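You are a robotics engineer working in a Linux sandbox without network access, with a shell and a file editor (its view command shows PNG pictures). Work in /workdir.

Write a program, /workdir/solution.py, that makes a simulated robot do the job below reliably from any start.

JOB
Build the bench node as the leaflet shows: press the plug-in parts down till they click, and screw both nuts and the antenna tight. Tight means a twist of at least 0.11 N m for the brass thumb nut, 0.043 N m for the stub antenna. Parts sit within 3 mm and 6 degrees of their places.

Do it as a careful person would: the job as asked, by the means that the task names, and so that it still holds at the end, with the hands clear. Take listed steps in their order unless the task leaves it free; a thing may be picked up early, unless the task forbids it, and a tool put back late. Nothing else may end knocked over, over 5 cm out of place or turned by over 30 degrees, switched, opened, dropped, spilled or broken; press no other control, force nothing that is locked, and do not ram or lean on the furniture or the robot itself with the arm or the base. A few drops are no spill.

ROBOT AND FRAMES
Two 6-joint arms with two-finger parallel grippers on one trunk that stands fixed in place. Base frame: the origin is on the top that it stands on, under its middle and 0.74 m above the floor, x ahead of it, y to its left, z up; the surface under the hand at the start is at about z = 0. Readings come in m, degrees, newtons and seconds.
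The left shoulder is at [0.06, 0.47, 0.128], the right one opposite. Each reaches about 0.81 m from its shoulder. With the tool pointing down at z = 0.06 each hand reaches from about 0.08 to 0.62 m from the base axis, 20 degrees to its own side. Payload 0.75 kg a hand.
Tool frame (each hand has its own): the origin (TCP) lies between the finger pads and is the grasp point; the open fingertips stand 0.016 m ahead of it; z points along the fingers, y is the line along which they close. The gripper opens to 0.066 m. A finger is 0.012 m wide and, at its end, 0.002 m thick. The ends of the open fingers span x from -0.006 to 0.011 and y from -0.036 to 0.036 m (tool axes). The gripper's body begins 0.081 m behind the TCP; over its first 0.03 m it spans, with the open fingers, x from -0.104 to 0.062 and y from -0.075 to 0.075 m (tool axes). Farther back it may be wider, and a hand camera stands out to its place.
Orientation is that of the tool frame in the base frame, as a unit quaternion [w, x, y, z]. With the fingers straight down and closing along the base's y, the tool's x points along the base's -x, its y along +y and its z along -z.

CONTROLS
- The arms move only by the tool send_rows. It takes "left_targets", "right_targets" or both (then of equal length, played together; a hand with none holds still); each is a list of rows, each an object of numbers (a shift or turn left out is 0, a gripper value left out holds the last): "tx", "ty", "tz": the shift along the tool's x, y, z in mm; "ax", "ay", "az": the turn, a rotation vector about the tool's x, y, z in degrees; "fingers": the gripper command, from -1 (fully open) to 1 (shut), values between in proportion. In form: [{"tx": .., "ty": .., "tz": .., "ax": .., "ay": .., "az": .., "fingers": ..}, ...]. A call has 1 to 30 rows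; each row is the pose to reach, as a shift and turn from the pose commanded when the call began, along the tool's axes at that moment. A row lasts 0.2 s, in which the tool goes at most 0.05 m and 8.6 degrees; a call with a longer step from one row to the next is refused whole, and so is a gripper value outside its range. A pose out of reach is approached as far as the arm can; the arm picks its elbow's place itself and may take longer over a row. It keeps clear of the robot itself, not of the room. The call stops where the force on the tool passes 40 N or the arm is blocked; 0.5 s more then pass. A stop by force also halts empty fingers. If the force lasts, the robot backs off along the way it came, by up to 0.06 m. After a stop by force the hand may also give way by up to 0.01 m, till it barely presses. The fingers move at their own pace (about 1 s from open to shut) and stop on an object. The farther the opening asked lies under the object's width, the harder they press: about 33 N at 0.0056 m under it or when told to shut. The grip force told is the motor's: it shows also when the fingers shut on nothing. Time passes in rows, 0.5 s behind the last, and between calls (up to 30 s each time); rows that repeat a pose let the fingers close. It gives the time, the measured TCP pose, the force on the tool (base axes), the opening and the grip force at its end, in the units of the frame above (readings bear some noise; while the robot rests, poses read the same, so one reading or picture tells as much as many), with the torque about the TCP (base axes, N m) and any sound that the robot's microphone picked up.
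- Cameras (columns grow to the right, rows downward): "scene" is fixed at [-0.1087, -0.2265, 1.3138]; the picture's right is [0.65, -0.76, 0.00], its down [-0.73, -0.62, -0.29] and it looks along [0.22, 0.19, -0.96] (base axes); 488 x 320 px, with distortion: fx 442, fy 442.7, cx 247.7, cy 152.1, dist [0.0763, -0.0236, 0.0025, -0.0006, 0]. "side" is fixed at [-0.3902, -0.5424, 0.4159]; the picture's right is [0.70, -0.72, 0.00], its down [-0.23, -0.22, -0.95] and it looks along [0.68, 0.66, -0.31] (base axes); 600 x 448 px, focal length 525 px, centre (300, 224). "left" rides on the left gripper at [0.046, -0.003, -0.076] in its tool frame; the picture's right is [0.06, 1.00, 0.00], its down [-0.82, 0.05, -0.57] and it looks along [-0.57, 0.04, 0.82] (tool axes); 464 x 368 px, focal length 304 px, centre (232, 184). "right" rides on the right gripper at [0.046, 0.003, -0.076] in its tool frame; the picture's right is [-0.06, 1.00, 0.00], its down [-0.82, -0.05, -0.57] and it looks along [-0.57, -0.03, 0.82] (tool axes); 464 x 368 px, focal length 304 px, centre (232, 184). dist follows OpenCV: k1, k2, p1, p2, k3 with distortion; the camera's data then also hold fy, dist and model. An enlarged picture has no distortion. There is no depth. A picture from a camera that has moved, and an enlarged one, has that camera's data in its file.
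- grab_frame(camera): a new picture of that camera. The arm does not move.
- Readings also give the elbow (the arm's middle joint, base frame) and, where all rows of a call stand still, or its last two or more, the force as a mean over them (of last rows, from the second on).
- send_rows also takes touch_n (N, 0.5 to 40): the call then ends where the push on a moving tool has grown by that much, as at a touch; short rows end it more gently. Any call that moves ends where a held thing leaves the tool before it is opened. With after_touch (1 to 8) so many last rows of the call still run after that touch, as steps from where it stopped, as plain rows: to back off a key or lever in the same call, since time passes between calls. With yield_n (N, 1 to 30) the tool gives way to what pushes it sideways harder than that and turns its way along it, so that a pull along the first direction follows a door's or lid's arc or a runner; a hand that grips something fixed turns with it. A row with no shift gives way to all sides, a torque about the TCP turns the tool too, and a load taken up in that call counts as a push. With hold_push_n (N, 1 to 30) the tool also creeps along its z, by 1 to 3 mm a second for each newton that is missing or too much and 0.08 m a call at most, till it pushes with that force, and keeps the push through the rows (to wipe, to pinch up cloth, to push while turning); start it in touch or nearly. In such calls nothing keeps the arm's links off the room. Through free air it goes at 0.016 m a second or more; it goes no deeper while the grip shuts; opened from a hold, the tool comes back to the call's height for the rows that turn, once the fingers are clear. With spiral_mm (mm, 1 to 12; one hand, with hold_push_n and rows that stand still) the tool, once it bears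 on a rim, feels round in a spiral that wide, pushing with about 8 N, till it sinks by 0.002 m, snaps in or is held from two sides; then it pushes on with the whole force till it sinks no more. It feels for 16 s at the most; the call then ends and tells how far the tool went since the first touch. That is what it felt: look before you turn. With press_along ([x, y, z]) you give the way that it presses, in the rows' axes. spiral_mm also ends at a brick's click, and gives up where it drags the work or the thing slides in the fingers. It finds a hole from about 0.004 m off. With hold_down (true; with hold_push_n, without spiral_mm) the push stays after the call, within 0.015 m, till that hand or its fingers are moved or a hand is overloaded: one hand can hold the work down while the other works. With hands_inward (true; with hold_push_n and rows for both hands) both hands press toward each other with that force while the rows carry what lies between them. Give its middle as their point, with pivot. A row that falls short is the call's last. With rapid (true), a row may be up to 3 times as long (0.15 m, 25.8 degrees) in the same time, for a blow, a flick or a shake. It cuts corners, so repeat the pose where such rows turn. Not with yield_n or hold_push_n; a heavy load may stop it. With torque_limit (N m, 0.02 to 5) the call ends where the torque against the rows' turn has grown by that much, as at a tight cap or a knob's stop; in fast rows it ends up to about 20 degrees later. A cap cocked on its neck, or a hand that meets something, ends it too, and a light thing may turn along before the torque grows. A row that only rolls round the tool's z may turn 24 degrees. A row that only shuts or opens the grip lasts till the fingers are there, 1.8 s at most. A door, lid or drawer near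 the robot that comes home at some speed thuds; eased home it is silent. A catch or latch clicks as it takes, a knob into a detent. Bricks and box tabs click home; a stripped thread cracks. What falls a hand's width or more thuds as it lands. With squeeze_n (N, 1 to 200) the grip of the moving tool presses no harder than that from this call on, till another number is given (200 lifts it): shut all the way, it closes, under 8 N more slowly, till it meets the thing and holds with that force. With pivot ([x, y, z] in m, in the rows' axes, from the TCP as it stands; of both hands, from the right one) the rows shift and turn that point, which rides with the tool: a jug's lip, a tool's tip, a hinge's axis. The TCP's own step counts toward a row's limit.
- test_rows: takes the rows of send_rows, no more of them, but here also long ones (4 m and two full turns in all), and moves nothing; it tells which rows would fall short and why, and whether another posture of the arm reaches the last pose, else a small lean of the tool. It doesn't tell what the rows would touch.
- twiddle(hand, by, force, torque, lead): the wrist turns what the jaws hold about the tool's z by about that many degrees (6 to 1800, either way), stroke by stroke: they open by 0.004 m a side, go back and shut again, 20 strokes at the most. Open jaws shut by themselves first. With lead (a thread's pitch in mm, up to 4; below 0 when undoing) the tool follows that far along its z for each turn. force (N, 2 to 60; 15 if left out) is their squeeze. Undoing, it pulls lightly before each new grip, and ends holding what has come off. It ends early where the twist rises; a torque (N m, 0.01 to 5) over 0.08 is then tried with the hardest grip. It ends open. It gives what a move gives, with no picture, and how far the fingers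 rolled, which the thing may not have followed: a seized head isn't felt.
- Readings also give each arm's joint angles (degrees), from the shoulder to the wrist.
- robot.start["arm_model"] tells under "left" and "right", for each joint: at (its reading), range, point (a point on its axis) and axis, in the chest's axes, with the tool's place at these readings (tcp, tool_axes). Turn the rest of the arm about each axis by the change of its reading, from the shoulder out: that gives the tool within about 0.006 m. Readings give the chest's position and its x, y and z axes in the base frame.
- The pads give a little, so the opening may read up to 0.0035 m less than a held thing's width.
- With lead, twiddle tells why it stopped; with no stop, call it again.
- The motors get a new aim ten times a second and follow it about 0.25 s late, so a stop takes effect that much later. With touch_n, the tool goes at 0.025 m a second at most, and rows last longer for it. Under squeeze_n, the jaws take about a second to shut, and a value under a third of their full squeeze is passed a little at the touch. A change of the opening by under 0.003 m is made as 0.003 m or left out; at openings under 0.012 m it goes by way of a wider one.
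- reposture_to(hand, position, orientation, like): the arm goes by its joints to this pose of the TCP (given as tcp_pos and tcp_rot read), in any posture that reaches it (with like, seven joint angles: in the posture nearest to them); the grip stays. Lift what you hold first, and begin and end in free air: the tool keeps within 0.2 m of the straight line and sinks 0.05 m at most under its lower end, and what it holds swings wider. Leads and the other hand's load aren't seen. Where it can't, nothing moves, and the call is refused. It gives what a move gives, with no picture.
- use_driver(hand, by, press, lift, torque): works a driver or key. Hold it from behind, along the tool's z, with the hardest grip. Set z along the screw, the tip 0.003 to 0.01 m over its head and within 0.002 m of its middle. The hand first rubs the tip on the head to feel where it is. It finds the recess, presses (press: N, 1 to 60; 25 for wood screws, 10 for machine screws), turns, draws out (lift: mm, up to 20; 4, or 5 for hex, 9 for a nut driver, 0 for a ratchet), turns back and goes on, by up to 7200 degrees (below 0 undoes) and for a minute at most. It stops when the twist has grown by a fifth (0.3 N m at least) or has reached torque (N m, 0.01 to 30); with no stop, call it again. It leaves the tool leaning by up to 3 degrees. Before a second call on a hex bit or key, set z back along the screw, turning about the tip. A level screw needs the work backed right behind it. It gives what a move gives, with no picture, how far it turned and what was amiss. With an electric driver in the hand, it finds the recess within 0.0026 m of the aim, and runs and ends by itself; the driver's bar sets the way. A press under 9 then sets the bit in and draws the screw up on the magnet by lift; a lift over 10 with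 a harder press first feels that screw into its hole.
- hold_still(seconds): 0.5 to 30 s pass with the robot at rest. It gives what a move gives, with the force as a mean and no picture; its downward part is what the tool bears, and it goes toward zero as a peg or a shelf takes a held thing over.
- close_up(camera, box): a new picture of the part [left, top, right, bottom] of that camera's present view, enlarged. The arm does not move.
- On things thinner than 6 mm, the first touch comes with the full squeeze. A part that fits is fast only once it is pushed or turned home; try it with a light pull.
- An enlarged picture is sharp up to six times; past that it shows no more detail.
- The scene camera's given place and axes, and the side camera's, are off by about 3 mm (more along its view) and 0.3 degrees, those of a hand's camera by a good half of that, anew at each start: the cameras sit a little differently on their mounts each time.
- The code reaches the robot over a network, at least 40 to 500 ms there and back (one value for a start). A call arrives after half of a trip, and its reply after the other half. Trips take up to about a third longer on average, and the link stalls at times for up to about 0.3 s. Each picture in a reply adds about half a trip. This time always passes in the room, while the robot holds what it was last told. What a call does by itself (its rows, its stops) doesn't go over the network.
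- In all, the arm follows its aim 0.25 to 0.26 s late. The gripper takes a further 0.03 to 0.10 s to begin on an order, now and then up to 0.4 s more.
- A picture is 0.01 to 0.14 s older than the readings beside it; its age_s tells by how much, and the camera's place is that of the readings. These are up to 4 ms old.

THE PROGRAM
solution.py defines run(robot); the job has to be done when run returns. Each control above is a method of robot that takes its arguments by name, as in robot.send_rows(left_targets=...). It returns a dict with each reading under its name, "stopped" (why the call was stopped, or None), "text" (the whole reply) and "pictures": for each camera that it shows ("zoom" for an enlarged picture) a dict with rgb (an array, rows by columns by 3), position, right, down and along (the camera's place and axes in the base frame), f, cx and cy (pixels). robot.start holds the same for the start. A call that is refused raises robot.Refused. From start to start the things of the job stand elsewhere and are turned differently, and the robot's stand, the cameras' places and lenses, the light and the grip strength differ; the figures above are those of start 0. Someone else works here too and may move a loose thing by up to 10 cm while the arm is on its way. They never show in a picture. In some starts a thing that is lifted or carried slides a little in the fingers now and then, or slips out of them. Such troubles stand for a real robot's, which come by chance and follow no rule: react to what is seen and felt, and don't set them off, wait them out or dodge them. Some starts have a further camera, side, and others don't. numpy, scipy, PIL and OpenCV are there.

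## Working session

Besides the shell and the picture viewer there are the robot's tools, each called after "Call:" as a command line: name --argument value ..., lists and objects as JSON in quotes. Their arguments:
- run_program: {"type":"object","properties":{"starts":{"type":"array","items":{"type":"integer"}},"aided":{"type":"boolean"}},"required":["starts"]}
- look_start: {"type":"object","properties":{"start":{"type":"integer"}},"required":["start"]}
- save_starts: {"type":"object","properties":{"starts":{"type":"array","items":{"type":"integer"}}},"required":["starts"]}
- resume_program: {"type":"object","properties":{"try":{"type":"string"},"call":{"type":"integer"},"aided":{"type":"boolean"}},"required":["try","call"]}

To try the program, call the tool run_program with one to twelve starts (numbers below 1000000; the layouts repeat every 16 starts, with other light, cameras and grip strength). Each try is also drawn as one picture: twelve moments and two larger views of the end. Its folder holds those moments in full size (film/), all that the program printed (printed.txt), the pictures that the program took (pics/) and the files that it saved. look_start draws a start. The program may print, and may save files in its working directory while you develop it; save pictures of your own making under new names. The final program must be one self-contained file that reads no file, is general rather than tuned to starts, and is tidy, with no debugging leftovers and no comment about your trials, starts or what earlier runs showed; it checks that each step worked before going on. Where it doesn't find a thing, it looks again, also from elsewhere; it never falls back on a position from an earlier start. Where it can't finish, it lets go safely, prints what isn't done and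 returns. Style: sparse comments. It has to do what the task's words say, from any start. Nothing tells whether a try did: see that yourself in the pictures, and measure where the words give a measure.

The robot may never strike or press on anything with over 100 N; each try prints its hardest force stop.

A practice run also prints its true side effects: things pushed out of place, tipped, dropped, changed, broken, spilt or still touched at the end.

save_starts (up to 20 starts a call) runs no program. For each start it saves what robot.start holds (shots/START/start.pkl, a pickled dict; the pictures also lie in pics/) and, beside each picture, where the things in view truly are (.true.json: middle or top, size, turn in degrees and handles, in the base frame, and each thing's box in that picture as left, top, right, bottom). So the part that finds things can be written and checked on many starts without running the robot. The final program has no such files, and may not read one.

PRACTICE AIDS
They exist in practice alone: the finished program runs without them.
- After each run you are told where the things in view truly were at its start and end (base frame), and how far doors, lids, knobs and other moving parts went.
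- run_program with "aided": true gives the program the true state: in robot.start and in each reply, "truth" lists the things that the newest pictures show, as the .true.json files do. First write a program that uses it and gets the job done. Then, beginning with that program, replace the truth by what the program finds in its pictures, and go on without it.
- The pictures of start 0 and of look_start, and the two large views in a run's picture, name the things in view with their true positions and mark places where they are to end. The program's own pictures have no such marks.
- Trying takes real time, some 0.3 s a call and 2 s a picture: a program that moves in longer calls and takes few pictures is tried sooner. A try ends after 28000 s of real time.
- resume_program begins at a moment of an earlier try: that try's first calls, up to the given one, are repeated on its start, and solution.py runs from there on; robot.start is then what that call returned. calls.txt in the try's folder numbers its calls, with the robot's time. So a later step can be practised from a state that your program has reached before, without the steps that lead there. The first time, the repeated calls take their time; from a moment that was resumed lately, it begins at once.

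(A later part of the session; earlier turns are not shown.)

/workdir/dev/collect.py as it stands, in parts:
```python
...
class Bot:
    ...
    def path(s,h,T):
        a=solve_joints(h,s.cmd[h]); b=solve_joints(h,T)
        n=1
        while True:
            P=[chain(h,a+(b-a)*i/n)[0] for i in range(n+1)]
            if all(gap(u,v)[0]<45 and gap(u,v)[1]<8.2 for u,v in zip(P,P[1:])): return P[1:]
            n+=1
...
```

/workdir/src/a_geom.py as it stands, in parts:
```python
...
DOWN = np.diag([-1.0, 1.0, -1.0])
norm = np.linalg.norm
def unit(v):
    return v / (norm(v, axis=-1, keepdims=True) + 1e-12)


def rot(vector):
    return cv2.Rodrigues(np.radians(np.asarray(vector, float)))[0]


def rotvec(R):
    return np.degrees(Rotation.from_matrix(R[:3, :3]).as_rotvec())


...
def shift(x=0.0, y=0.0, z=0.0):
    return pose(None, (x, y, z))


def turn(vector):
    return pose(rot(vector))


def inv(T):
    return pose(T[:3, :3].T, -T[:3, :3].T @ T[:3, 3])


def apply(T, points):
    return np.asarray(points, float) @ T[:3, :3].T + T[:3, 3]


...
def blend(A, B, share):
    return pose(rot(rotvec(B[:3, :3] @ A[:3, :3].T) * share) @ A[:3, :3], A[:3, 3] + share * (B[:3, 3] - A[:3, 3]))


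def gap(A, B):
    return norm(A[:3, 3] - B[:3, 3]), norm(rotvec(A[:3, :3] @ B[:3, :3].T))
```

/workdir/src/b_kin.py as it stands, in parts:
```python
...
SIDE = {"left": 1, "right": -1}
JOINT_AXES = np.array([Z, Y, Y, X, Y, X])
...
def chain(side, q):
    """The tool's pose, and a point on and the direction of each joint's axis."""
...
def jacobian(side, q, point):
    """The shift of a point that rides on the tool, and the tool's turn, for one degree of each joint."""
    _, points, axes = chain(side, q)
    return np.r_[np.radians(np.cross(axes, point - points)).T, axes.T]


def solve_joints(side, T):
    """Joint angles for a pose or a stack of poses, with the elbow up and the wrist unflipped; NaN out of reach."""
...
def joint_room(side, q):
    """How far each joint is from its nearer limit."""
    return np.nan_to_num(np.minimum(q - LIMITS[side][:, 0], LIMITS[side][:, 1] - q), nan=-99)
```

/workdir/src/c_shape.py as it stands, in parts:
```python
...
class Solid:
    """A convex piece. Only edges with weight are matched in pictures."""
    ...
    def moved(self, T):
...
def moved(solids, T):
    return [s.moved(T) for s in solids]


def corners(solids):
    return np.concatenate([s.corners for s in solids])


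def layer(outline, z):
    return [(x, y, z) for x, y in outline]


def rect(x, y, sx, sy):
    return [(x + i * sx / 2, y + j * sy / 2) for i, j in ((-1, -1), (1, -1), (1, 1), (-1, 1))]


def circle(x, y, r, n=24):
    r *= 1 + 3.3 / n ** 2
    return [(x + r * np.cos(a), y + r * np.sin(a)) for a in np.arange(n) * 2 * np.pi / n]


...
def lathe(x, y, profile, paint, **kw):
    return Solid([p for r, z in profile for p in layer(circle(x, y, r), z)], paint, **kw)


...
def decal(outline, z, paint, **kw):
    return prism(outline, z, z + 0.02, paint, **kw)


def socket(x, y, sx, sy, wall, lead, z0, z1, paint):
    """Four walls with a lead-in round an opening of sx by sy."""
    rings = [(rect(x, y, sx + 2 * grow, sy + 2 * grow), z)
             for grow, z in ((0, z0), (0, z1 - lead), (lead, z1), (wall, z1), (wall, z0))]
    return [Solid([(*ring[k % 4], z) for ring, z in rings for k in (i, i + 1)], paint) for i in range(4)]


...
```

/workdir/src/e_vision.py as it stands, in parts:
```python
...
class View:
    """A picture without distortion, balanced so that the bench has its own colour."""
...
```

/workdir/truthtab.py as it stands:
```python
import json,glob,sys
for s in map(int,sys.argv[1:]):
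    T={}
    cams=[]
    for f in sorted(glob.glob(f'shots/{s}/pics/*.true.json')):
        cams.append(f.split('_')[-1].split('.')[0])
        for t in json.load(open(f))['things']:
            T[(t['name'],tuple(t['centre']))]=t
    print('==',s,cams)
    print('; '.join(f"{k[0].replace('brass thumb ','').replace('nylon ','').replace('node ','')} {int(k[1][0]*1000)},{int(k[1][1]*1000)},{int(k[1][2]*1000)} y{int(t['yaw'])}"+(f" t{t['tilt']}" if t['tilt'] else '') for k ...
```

View /tmp/m.png

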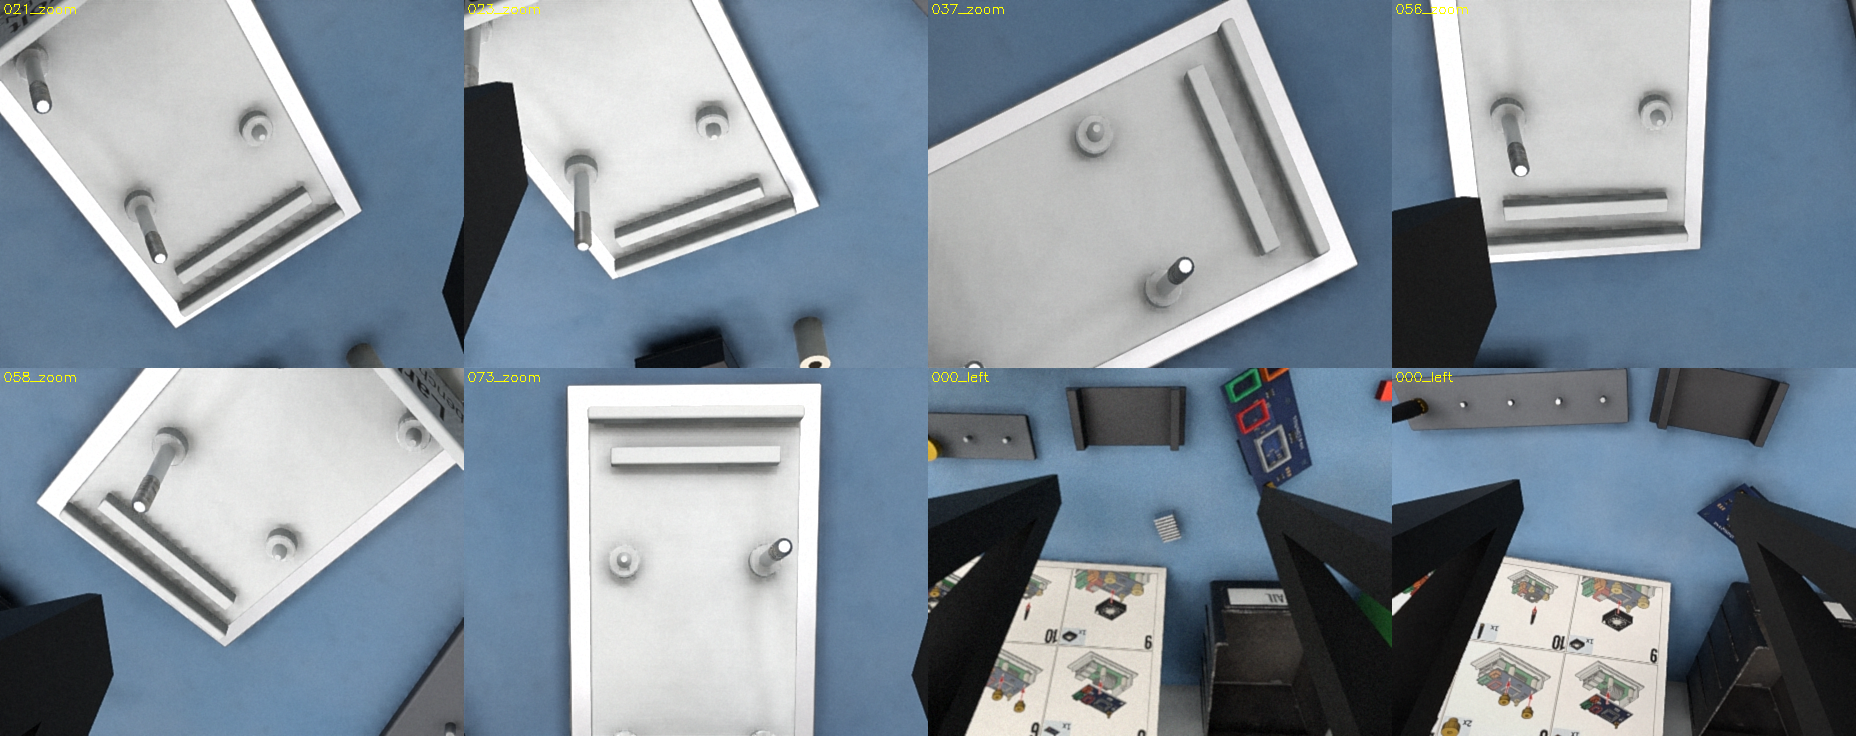

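```bash
cd /workdir; python3 truthtab.py 11 14 7 | tr ';' '\n' | grep -E '==| t[0-9]|,1[68] ' | tr '\n' ';'
cat > src/d_parts.py <<'E'
# ---------------------------------------------------------------- the hand and the parts

PAD = np.array([3.0, 0.0, 11.0])
WIDEST = 66.0


def finger_section(z):
    """The span of a finger along the tool's x and, from the opening outward, along its y."""
    back = max(15.4 - z, 0)
    return (-1.4 - 0.36 * back, 8.5 + 0.218 * back), (0.099 * back, min(1.5 + 0.372 * back, 26))


def finger_solids(width):
    wedge = [(x, y, z) for z in (15.4, -42) for x, y in itertools.product(*finger_section(z))]
    root = [(x, y, z) for x, z in ((-22, -42), (23, -42), (29, -52), (29, -64), (-27, -64)) for y in (5.5, 27)]
    return [Solid((np.array(points) + Y * width / 2) * [1, side, 1], "finger", weight=weight)
            for points, weight in ((wedge, 1), (root, 0)) for side in (1, -1)]


def finger_points(width):
    points = []
    for z in (16, 13, 9, 5, 0, -6, -13, -21, -30, -41, -53):
        xs, ys = finger_section(z)
        points += [(x, side * (y + width / 2), z) for x in np.linspace(*xs, 3 if z > -9 else 5)
                   for y in ys for side in (1, -1)]
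    return np.array(points)


def block_points(x0, x1, y, z0, z1):
    spans = [np.linspace(a, b, int((b - a) / 26) + 2) for a, b in ((x0, x1), (-y, y), (z0, z1))]
    return np.array(list(itertools.product(*spans)))


BODY = np.r_[block_points(-24, 24, 75, -96, -71), block_points(-104, -60, 25, -117, -92),
             block_points(-122, -97, 25, -140, -115), block_points(35, 58, 10, -95, -74),
             block_points(-36, 36, 36, -150, -150), block_points(-45, 45, 45, -230, -190)]


def spins(n):
    return [turn(Z * 360.0 * k / n) for k in range(n)]


class Kind:
    """A kind of thing: its shape, the ways it can lie, and the ways the fingers can take it.

    lies: turns from upright, each with what it costs to put the thing down so (None: never).
    pinches: a point for the pads' middle, the line along which they close, the width there and a cost."""

    def __init__(self, name, paint, solids, symmetry=None, lies=(), pinches=()):
        self.name, self.paint, self.solids = name, PAINT[paint], solids
        self.symmetry = np.array(symmetry or [np.eye(4)])
        self.round = len(self.symmetry) > 12
        points = corners(solids)
        self.hull = points[ConvexHull(points).vertices]
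        self.middle = (points.min(0) + points.max(0)) / 2
        self.radius = norm(self.hull - self.middle, axis=1).max()
        self.lies = [(rot(vector), cost) for vector, cost in lies or [(0 * Z, 0)]]
        self.grips = [grip for pinch in pinches for grip in self.grips_at(*pinch)]

    def grips_at(self, point, axis, width, cost):
        fingers = finger_points(width + 1.5)
        for side, lean, back in itertools.product((1, -1), range(-180, 180, 15), (0, 2.5)):
            along = rot(axis * lean) @ -Z
            R = np.c_[np.cross(axis * side, along), axis * side, along]
            G = pose(R, point - R @ PAD - back * along)
            points = apply(G, fingers)
            if not any(((points @ s.planes[:, :3].T + s.planes[:, 3]).max(1) < 0.4).any() for s in self.solids):
                yield Grip(G, width, cost + 0.15 * back)

    def resting(self, R, x, y, level=0.0):
        """The pose turned by R whose middle is over x, y and that stands on the given level."""
        p = np.array([x, y, 0.0]) - R @ self.middle
        return pose(R, (p[0], p[1], level - (self.hull @ R[2]).min()))


class Grip:
    """The tool's pose in the thing's frame."""

    def __init__(self, G, width, cost):
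        self.G, self.width, self.cost = G, width, cost


THICK, BOSS, STUD = 1.6, 11.0, 43.0
STUDS = ((-45, -22), (13, -22))
SIDES = [(Y * 90, 0.3), (Y * -90, 0.3), (X * 90, 0.4), (X * -90, 0.4), (X * 180, 0.3)]


def make_chassis():
    solids = [box(0, 0, 136, 80, 0, 3, "metal"), box(0, 0, 122, 67, 3, 5.7, "metal", weight=0.5),
              box(-59.6, 0, 2.4, 67, 5.7, 29, "metal", fillet=0.3), box(59, 0, 4, 67, 5.7, 11, "metal", weight=0.5),
              box(45, 0, 4.6, 52, 5.7, 11, "metal", weight=0.5)]
    for x, y in STUDS:
        solids += [rod(x, v, 4.8, 5.7, BOSS, "metal", weight=0.5) for v in (y, -y)]
        solids += [lathe(x, y, [(2.2, BOSS), (2.2, STUD - 1), (1.5, STUD)], "metal"),
                   lathe(x, -y, [(2.2, BOSS), (2.2, 14), (0.9, 16)], "metal", weight=0.3)]
    return Kind("chassis", "metal", solids, pinches=[((-59.6, 0, 15), X, 2.4, 0)])


def make_computer():
    solids = [box(0, 0, 104, 58, -THICK, 0, "pcb"), box(-16, -2, 14, 14, 0, 1.6, "metal"),
              box(42.8, -18, 19.7, 15.6, 0, 13.3, "metal"), box(43.5, 1, 18.3, 13.7, 0, 15.4, "metal"),
              box(43.5, 19, 18.3, 13.7, 0, 15.4, "metal"), box(13.8, -0.4, 9.4, 9.4, 0, 1.3, "slate", weight=0.5),
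              decal(rect(-16, 21, 37, 7), 0, "black", weight=0)]
    solids += [decal(circle(x, v, 3), 0, "hole") for x, y in STUDS for v in (y, -y)]
    solids += socket(-16, -2, 28.7, 20.6, 1.9, 0.8, 0, 4.6, "black") + socket(-16, 21, 37, 7, 1.9, 0.9, 0, 9, "black")
    return Kind("computer board", "pcb", solids, pinches=[((3, 0, 0), Y, 58, 0)])


def make_controller():
    solids = [box(0, 0, 104, 58, -THICK, 0, "navy"), box(-16, 21, 36.1, 6, -18.8, -THICK, "black"),
              box(-45, 20, 7.8, 7.8, 0, 4.6, "brass"), rod(-45, 20, 2.1, 4.6, 12, "brass")]
    solids += [decal(circle(x, y, 3), 0, "hole") for x, y in STUDS]
    solids += socket(-15, 5, 26.5, 20.5, 2.25, 1, 0, 5, "grey") + socket(19, 13, 12.4, 20.4, 1.9, 1, 0, 5.1, "red")
    solids += socket(44, 13, 9.4, 20.5, 1.85, 1, 0, 7, "green") + socket(44, -15, 9.4, 15.4, 1.85, 1, 0, 7, "orange")
    return Kind("controller board", "navy", solids, lies=[(X * 21, 0), (0 * Z, None)],
                pinches=[((-15, 5, 5.7), Y, 25, 0), ((-15, 5, 5.7), X, 31, 0.3)])


def make_plug(name, paint, poles):
    length = 1.6 + 5 * poles

    def tongue(less):
        a, b = 4.45 - less, length / 2 - 0.9 - less
        return [(-a, -b), (a, -b), (a, b - 3), (a - 3, b), (-a, b)]

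    solids = [box(0, 0, 12, length, 7.4, 22, paint, fillet=0.5),
              Solid(layer(tongue(0.85), 0) + layer(tongue(0), 1.2) + layer(tongue(0), 7.4), paint)]
    for y in (np.arange(poles) - (poles - 1) / 2) * 4.95:
        solids += [box(6.01, y, 0.02, 3.35, 9.4, 15.3, "black"), decal(circle(0, y, 1.7, 8), 22, "grey", weight=0.4)]
    return Kind(name, paint, solids, lies=[(0 * Z, 0)] + SIDES,
                pinches=[((0, 0, 15), Y, length, 0), ((0, 0, 15), X, 12, 0)])


def make_fan():
    solids = [box(0, 0, 36, 36, 5.5, 19, "black", fillet=0.3), box(0, 0, 26, 20, 0, 5.5, "black"),
              decal(circle(0, 0, 6.2), 19.02, "white", weight=0.5),
              decal([(17.4, 17.4), (9.9, 17.4), (17.4, 9.9)], 19, "white"),
              decal(circle(0, 0, 14.65, 16), 18.99, "finger", weight=0.5)]
    return Kind("fan", "black", solids, lies=[(0 * Z, 0)] + SIDES,
                pinches=[((0, 0, 13), Y, 36, 0), ((0, 0, 13), X, 36, 0)])


def make_radio():
    solids = [box(0, 0, 16, 24, 5.2, 17.3, "red", fillet=0.6), box(0, -3.3, 13, 14.5, 17.3, 19, "metal"),
              box(0, 0, 11.8, 19.8, 0, 5.2, "black")]
    return Kind("radio", "red", solids, lies=[(0 * Z, 0)] + SIDES,
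                pinches=[((0, 0, 12.5), Y, 24, 0), ((0, 0, 12.5), X, 16, 0)])


def make_cooler():
    solids = [box(0, 0, 28, 20, 0, 4, "metal")] + [box((i - 3.5) * 3.8, 0, 1.4, 20, 4, 16, "metal") for i in range(8)]
    return Kind("cooler", "metal", solids, spins(2), [(0 * Z, 0), (Y * 90, 0.4), (X * 90, 0.3), (X * 180, 0.3)],
                [((0, 0, 10), Y, 20, 0), ((0, 0, 10), X, 28, 0)])


def make_spacer():
    solids = [rod(0, 0, 6, 0, 20, "white")] + [decal(circle(0, 0, 2.65), z, "hole") for z in (-0.02, 20)]
    return Kind("spacer", "white", solids, spins(18) + [shift(z=20) @ turn(X * 180) @ S for S in spins(18)],
                [(0 * Z, 0), (Y * 90, None)], [((0, 0, 10), Y, 12, 0)])


def make_nut():
    solids = [rod(0, 0, 10, 7.3, 15, "brass"), rod(0, 0, 5.3, 0, 7.3, "brass")]
    solids += [decal(circle(0, 0, 2.65), z, "black") for z in (-0.02, 15)]
    return Kind("nut", "brass", solids, spins(18), [(0 * Z, 0), (Y * 90, 1.5), (X * 180, 0.3), (Y * 57, None)],
                [((0, 0, 10), Y, 20, 0)])


def make_antenna():
    solids = [rod(0, 0, 6, 0, 7.9, "brass"), lathe(0, 0, [(6, 7.9), (4.75, 46.1), (3.2, 49)], "black")]
    return Kind("antenna", "black", solids, spins(18), [(0 * Z, 0.5), (Y * 91.5, 1.0)], [((0, 0, 27), Y, 10.8, 0)])


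CHASSIS, COMPUTER, CONTROLLER, COOLER = make_chassis(), make_computer(), make_controller(), make_cooler()
ORANGE, GREEN = make_plug("three-pole plug", "orange", 3), make_plug("four-pole plug", "green", 4)
FAN, RADIO, SPACER, NUT, ANTENNA = make_fan(), make_radio(), make_spacer(), make_nut(), make_antenna()
REST = Kind("board rest", "slate", [box(0, 0, 102, 48, 0, 4, "slate")]
            + [box(x, 0, 8, 48, 4, 22, "slate") for x in (-44, 44)], spins(2))
PEGS = Kind("peg block", "slate", [box(0, 0, 192, 40, 0, 8, "slate")]
            + [rod(x, 0, 2, 8, 16, "metal", weight=0.3) for x in (-78, -39, 0, 39, 78)], spins(2))


class Step:
    """A part's seat on a base, how far it goes in from the rim, and the push or twist that makes it fast."""

    def __init__(self, kind, base, place, depth, click=False, twist=0.0):
        self.kind, self.base, self.seat, self.depth = kind, base, shift(*place), depth
        self.click, self.twist = click, twist


LOWER, UPPER = BOSS + THICK, BOSS + 2 * THICK + 20
STEPS = [Step(COMPUTER, CHASSIS, (0, 0, LOWER), STUD - BOSS),
         Step(COOLER, COMPUTER, (-16, -2, 1.6), 3, click=True),
         *[Step(SPACER, CHASSIS, (x, y, LOWER), STUD - LOWER) for x, y in STUDS],
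         Step(CONTROLLER, CHASSIS, (0, 0, UPPER), STUD - UPPER + THICK, click=True),
         *[Step(NUT, CHASSIS, (x, y, UPPER), STUD - UPPER, twist=0.11) for x, y in STUDS],
         Step(ORANGE, CONTROLLER, (44, -15, 0), 7, click=True),
         Step(GREEN, CONTROLLER, (44, 13, 0), 7, click=True),
         Step(RADIO, CONTROLLER, (19, 13, 0), 5, click=True),
         Step(FAN, CONTROLLER, (-15, 5, 0), 5, click=True),
         Step(ANTENNA, CONTROLLER, (-45, 20, 4.6), 7.4, twist=0.043)]


E
cat > src/f_arm.py <<'E'
# ---------------------------------------------------------------- arms

BAND = np.array([0.2, 0.35, 0.25, 0.25, 0.22, 0.3])
STIFFNESS = np.radians([130.0, 280.0, 230.0, 40.0, 100.0, 12.0])


class Trouble(Exception):
    """A move or a check went wrong; the step is taken up again."""


def camera_pose(picture):
    u, _, vt = np.linalg.svd(np.c_[picture["right"], picture["down"], picture["along"]])
    return pose(u @ vt, np.array(picture["position"]) * 1000)


class Arm:
    """One arm and its camera. Poses are true ones: the joints' readings corrected by their offsets."""

    def __init__(self, robot, side):
        self.robot, self.side = robot, side
        self.offsets = np.zeros(6)
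        self.read(robot.start)
        self.sent = self.told
        self.camera = robot.start["pictures"][side]
        self.mount = inv(self.told) @ camera_pose(self.camera)
        self.eye = self.mount
        self.lead = np.array([-BAND, BAND])
        self.bench, self.load, self.hold = COLOUR[0], None, None

    def read(self, reply):
        w, x, y, z = reply[self.side + "_tcp_rot"]
        self.told = pose(Rotation.from_quat([x, y, z, w]).as_matrix(), np.array(reply[self.side + "_tcp_pos"]) * 1000)
        self.q = solve_joints(self.side, self.told)
        if np.isnan(self.q).any():
            self.q = np.delete(reply[self.side + "_joint angles"], 2) * np.where(JOINT_AXES[:, 1], 1, -SIDE[self.side])
        self.width = reply[self.side + "_grip_width"] * 1000
        self.force = np.array(reply.get(self.side + "_mean force", reply[self.side + "_force"]))
        self.reply = reply

    def pose_at(self, q):
        return chain(self.side, q + self.offsets)[0]

    @property
    def pose(self):
        return self.pose_at(self.q)

    def joints(self, T):
        return solve_joints(self.side, T) - self.offsets

    def room(self, T):
        return joint_room(self.side, self.joints(T)).min(-1)

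    def send(self, aims, opening=None, **options):
        """Play joint aims as rows. Returns the replies' text."""
        poses, q, text = [], solve_joints(self.side, self.sent), ""
        for aim in aims:
            last, T = poses[-1] if poses else self.sent, chain(self.side, aim)[0]
            n = int(np.ceil(max(np.array(gap(last, T)) / (44, 7.8)) + 1e-6))
            poses += [blend(last, T, (i + 1) / n) for i in range(n)]
        for first in range(0, len(poses), 30):
            rows = [inv(self.sent) @ T for T in poses[first:first + 30]]
            rows = [dict(zip(("tx", "ty", "tz", "ax", "ay", "az"), map(float, np.r_[D[:3, 3], rotvec(D)]))) for D in rows]
            if opening is not None:
                rows = [dict(row, fingers=float(np.clip(1 - 2 * opening / WIDEST, -1, 1))) for row in rows]
            self.read(self.robot.send_rows(**{self.side + "_targets": rows}, **options))
            self.sent, text = poses[first:first + 30][-1], text + self.reply["text"]
            if self.reply["stopped"] or "out of reach" in self.reply["text"]:
                self.sent = self.told
                raise Trouble(self.reply["stopped"] or "a pose was out of reach")
        return text

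    def aims(self, path):
        """Aims that lead each joint along the path by as much as its friction holds it back."""
        lead, q, aims = solve_joints(self.side, self.sent) - self.q, self.q, []
        lead = np.clip(np.nan_to_num(lead), self.lead[0], self.lead[1])
        for goal in path:
            going = np.abs(goal - q) > 0.04
            lead = np.where(going, np.where(goal > q, self.lead[1], self.lead[0]), lead)
            q = np.where(going, goal, q)
            aims.append(goal + lead)
        return aims

    def follow(self, path, opening=None, free=True):
        """Go along joint postures; in free air, learn how far each joint trailed its aim."""
        if np.isnan(path).any():
            raise Trouble("a pose was out of reach")
        start, aims = self.q, self.aims(path)
        text = self.send(aims + aims[-1:], opening)
        if free:
            before = start if len(path) < 3 else path[-3]
            upward, trailed = path[-1] > before, aims[-1] - self.q
            change = np.clip(trailed - np.where(upward, self.lead[1], self.lead[0]), -0.4, 0.4)
            change *= 0.7 * (np.abs(path[-1] - before) > 0.04)
            self.lead += change * np.where([~upward, upward], 1.0, 0.5)
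            middle, half = self.lead.mean(0), np.clip((self.lead[1] - self.lead[0]) / 2, 0.3 * BAND, 2 * BAND)
            self.lead = np.clip(middle, -1.2, 1.2) + np.array([-half, half])
        return text

    def line(self, T, stride=12.0):
        here = self.pose
        n = int(np.ceil(max(np.array(gap(here, T)) / (stride, 6.0)) + 1e-6))
        return self.joints(np.array([blend(here, T, (i + 1) / n) for i in range(n)]))

    def move(self, T, stride=12.0, opening=None, free=True):
        return self.follow(self.line(T, stride), opening, free)

    def miss(self, T, point=PAD):
        return apply(T, point) - apply(self.pose, point)

    def settle(self, T, within=0.4, point=PAD, tries=5):
        """Correct until a point on the tool is where T has it; height matters less."""
        for _ in range(tries):
            if norm(self.miss(T, point) * (1, 1, 0.4)) < within and gap(self.pose, T)[1] < 0.5 + within:
                break
            self.move(T)

    def fingers(self, opening):
        return self.send([solve_joints(self.side, self.sent)], opening)

    def push(self, force, point, rows=4):
        """Press down at a point with the joints' springs, so that no force goes sideways."""
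        J = jacobian(self.side, self.q + self.offsets, point)
        give = np.degrees(J[2]) / 1000 * -force / STIFFNESS
        start, goal = solve_joints(self.side, self.sent), self.q + self.lead.mean(0) + give
        return self.send([start + (goal - start) * min((i + 1) / rows, 1) for i in range(rows + 2)])

    def snap(self, box):
        """A picture of a part of the camera's view, with the joints' readings and the opening that go with it."""
        picture = self.robot.close_up(camera=self.side, box=[float(v) for v in box])["pictures"]["zoom"]
        q = solve_joints(self.side, camera_pose(picture) @ inv(self.mount))
        self.q = self.q if np.isnan(q).any() else q
        return picture, self.q, self.width

    def view(self, picture, q, width):
        tool = self.pose_at(q)
        view = View(picture, tool @ self.eye, self.bench, moved(finger_solids(width), tool))
        self.bench = view.bench
        return view

    def box_round(self, points, margin):
        """The part of the camera's view that shows the points and a margin round them."""
        seen = apply(inv(self.pose @ self.eye), points)
        depth, size = np.maximum(seen[:, 2:], 20), np.array(self.camera["rgb"].shape[1::-1])
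        at = seen[:, :2] / depth * self.camera["f"] + (self.camera["cx"], self.camera["cy"])
        low, high = (np.clip(f(at + sign * margin * self.camera["f"] / depth, axis=0), 0, size)
                     for f, sign in ((np.min, -1), (np.max, 1)))
        span = size * np.clip(((high - low) / size).max(), 0.17, 1)
        corner = np.clip((low + high - span) / 2, 0, size - span)
        return np.r_[corner, corner + span]

    def look(self, points, margin):
        return self.view(*self.snap(self.box_round(points, margin)))


E
cat > src/g_plan.py <<'E'
# ---------------------------------------------------------------- planning

GRID, GRID_SIZE = np.array([-150.0, -750.0]), (900, 1500)
BACK, LIFT, PLAY = 45.0, 40.0, 3.5


class Thing:
    def __init__(self, kind, T=None):
        self.kind, self.T, self.seated = kind, T, False

    @property
    def middle(self):
        return apply(self.T, self.kind.middle)

    def solids(self):
        return moved(self.kind.solids, self.T)

    def hull(self):
        return apply(self.T, self.kind.hull)


def paint_on(grid, points, value):
    polygon = cv2.convexHull(np.round((points[:, :2] - GRID)[:, ::-1] * 16).astype(np.int32))
    cv2.fillConvexPoly(grid, polygon, float(value), cv2.LINE_8, 4)


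def fixtures():
    """Heights of what stands round the work: the robot's pole and arm bases, the leaflets and the bins."""
    x, y = np.ogrid[:GRID_SIZE[0], :GRID_SIZE[1]]
    x, y = x + GRID[0], y + GRID[1]
    heights = np.clip((x - 488) * 1.9, 0, 270) + 0 * y
    heights = np.maximum(heights, np.where((x > 488) & (y > 60), 85, 0))
    heights = np.maximum(heights, np.where(y < -470, np.clip((x - 440) * 1.9, 0, 270), 0))
    for middle, radius, height in (((0, 0), 52, 50), ((0, 0), 40, 110), ((-25, 0), 45, 600), ((60, 470), 110, 12),
                                   ((60, -470), 110, 12), ((60, 470), 75, 400), ((60, -470), 75, 400)):
        heights = np.maximum(heights, np.where(np.hypot(x - middle[0], y - middle[1]) < radius, height, 0))
    return heights.astype(np.float32)


class Relief:
    """Heights over the bench on a 1 mm grid, widened a little for the fingers and more for the rest of the hand."""

    def __init__(self, ground, things):
        heights = np.zeros(GRID_SIZE, np.float32)
        for solid in sorted((s for thing in things for s in thing.solids()), key=lambda s: s.corners[:, 2].max()):
            paint_on(heights, solid.corners, solid.corners[:, 2].max())
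        self.heights = np.maximum(heights, ground)
        self.near = cv2.dilate(self.heights, cv2.getStructuringElement(cv2.MORPH_CROSS, (3, 3)))
        self.far = cv2.dilate(self.heights, np.ones((25, 25)))

    @staticmethod
    def at(grid, points):
        cell = np.clip(np.round(points[..., :2] - GRID).astype(np.int32), 0, np.array(GRID_SIZE) - 1)
        return grid[cell[..., 0], cell[..., 1]]

    def over(self, grid, poses, points):
        """The least height of the points over the grid, for each pose."""
        P = (points @ poses[..., :3, :3].swapaxes(-1, -2) + poses[..., None, :3, 3]).astype(np.float32)
        return (P[..., 2] - self.at(grid, P)).min(-1)

    def clearance(self, poses, width, load=()):
        points = np.concatenate([BODY, finger_points(width)[::3], np.reshape(load, (-1, 3))])
        return self.over(self.far, poses, points)


def lean_of(poses):
    return np.degrees(np.arccos(np.clip(-poses[..., 2, 2], -1, 1)))


def grip_costs(arm, relief, kind, poses, rise=LIFT, lean_cost=1.0):
    """For each pose of a thing and each grip: what taking or leaving it there costs, and the tool's pose for that."""
    G = np.array([grip.G for grip in kind.grips])
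    tools = np.asarray(poses)[:, None, None] @ kind.symmetry[None, None] @ G[None, :, None]
    costs = np.full(tools.shape[:3], np.inf)
    n, g, s = np.nonzero((tools[..., 2, 2] < -np.cos(np.radians(61))) & (np.abs(tools[..., 2, 1]) < 0.45))
    T = tools[n, g, s]
    q = arm.joints(T)
    room = np.min([joint_room(arm.side, v) for v in (q, arm.joints(T @ shift(z=-BACK)), arm.joints(shift(z=rise) @ T))], 0)
    cost = (np.array([grip.cost for grip in kind.grips])[g] + lean_cost * (lean_of(T) / 45) ** 2
            + 0.3 * np.square(np.maximum(1 - room / (5, 10, 15, 20, 20, 30), 0)).sum(1) + 0.1 * (q[:, 3] / 90) ** 2)
    widths = np.array([grip.width for grip in kind.grips])[g]
    for width in set(widths):
        k = np.flatnonzero((widths == width) & (room.min(1) > 1))
        fingers = np.r_[finger_points(min(width + 2 * PLAY, WIDEST)), finger_points(width)[:36]]
        for part in np.array_split(k, len(k) // 1500 + 1):
            body = relief.over(relief.far, T[part], BODY)
            good = (relief.over(relief.near, T[part], fingers) > 0.9) & (body > 5)
            part, body = part[good], body[good]
            costs[n[part], g[part], s[part]] = cost[part] + 0.03 * np.maximum(15 - body, 0)
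    return costs, tools


def route(arm, relief, goal, width):
    """Joint postures that take the hand and its load over everything to the goal."""
    load = apply(arm.hold, arm.load.kind.hull) if arm.load else ()
    ends, hub, best = [arm.pose, goal], np.array([270.0, 240.0 * SIDE[arm.side], 0.0]), (-np.inf, None)
    for level, pull in ((0, 0), (70, 0), (100, 0), (130, 0), (100, 40), (130, 40), (130, 90), (180, 90), (180, 160)):
        ways = [shift(*(unit((hub - T[:3, 3]) * (1, 1, 0)) * pull + Z * max(level - T[2, 3], 0))) @ T for T in ends]
        stops = [arm.q, *arm.joints(np.array(ways)), arm.joints(goal)]
        if np.isnan(stops).any() or (level and arm.room(np.array(ways)).min() < 0):
            continue
        legs = []
        for a, b in zip(stops, stops[1:]):
            n = int(np.ceil(max(np.abs(b - a) / (4.5, 4.5, 5.5, 7, 7, 7.2)) - 0.02))
            legs.append([a + (b - a) * (i + 1) / n for i in range(n)])
        poses = np.array([arm.pose_at(q) for q in [stops[1]] + legs[1]])
        clear = relief.clearance(poses, width, load).min()
        if clear > best[0] + 1:
            best = clear, sum(legs, [])
        if clear > 14:
            break
    if best[0] < 0:
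        raise Trouble("no clear way for the " + arm.side + " arm")
    return best[1] or [arm.q]


def viewpoint(arm, relief, point, distance, bearing=-Z, spot=(0, -0.2), roll=None):
    """A clear pose from which the camera sees the point at that spot of its picture, about along the bearing."""
    turns = [rot(Z * yaw) @ DOWN @ rot(Y * pitch) @ rot(X * side) for yaw in range(0, 360, 20)
             for pitch in (-30, -15, 0, 12, 24, 36, 50) for side in (-30, -15, 0, 15, 30)]
    poses = np.array([pose(R) for R in turns for _ in range(3)])
    reach = np.tile([1.0, 0.8, 1.3], len(turns))
    rays = poses[:, :3, :3] @ arm.eye[:3, :3] @ unit(np.r_[spot, 1.0])
    poses[:, :3, 3] = point - rays * (reach * distance)[:, None] - poses[:, :3, :3] @ arm.eye[:3, 3]
    q = arm.joints(poses)
    cost = (np.degrees(np.arccos(np.clip(rays @ unit(bearing), -1, 1))) / 12 + 2 * np.abs(np.log(reach))
            + np.abs(q - arm.q).max(1) / 150 + np.abs(poses[:, 2, 1]))
    if roll is not None:
        cost += np.abs(q[:, 5] - roll) / 40
    good = (joint_room(arm.side, q).min(1) > 3) & (relief.clearance(poses, WIDEST) > 25) & (rays[:, 2] < -0.45)
    return (poses[good][cost[good].argmin()], cost[good].min()) if good.any() else (None, np.inf)


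E
```

```text
== 11 ['left', 'right', 'scene', 'side']; nut 373,-161,9 y106 t90; controller board 462,-14,8 y55 t21; four-pole plug 246,-369,6 y-97 t90; three-pole plug 284,-299,6 y-173 t90;== 14 ['left', 'right', 'scene', 'side']; nut 335,0,9 y179 t90; controller board 285,245,8 y-174 t21; four-pole plug 283,-306,6 y-47 t90; three-pole plug 421,-250,6 y-98 t90;== 7 ['left', 'right', 'scene', 'side']; controller board 364,61,16 y19 t18; four-pole plug 170,89,6 y-10 t90; three-pole plug 67,-189,6 y93 t90;
```

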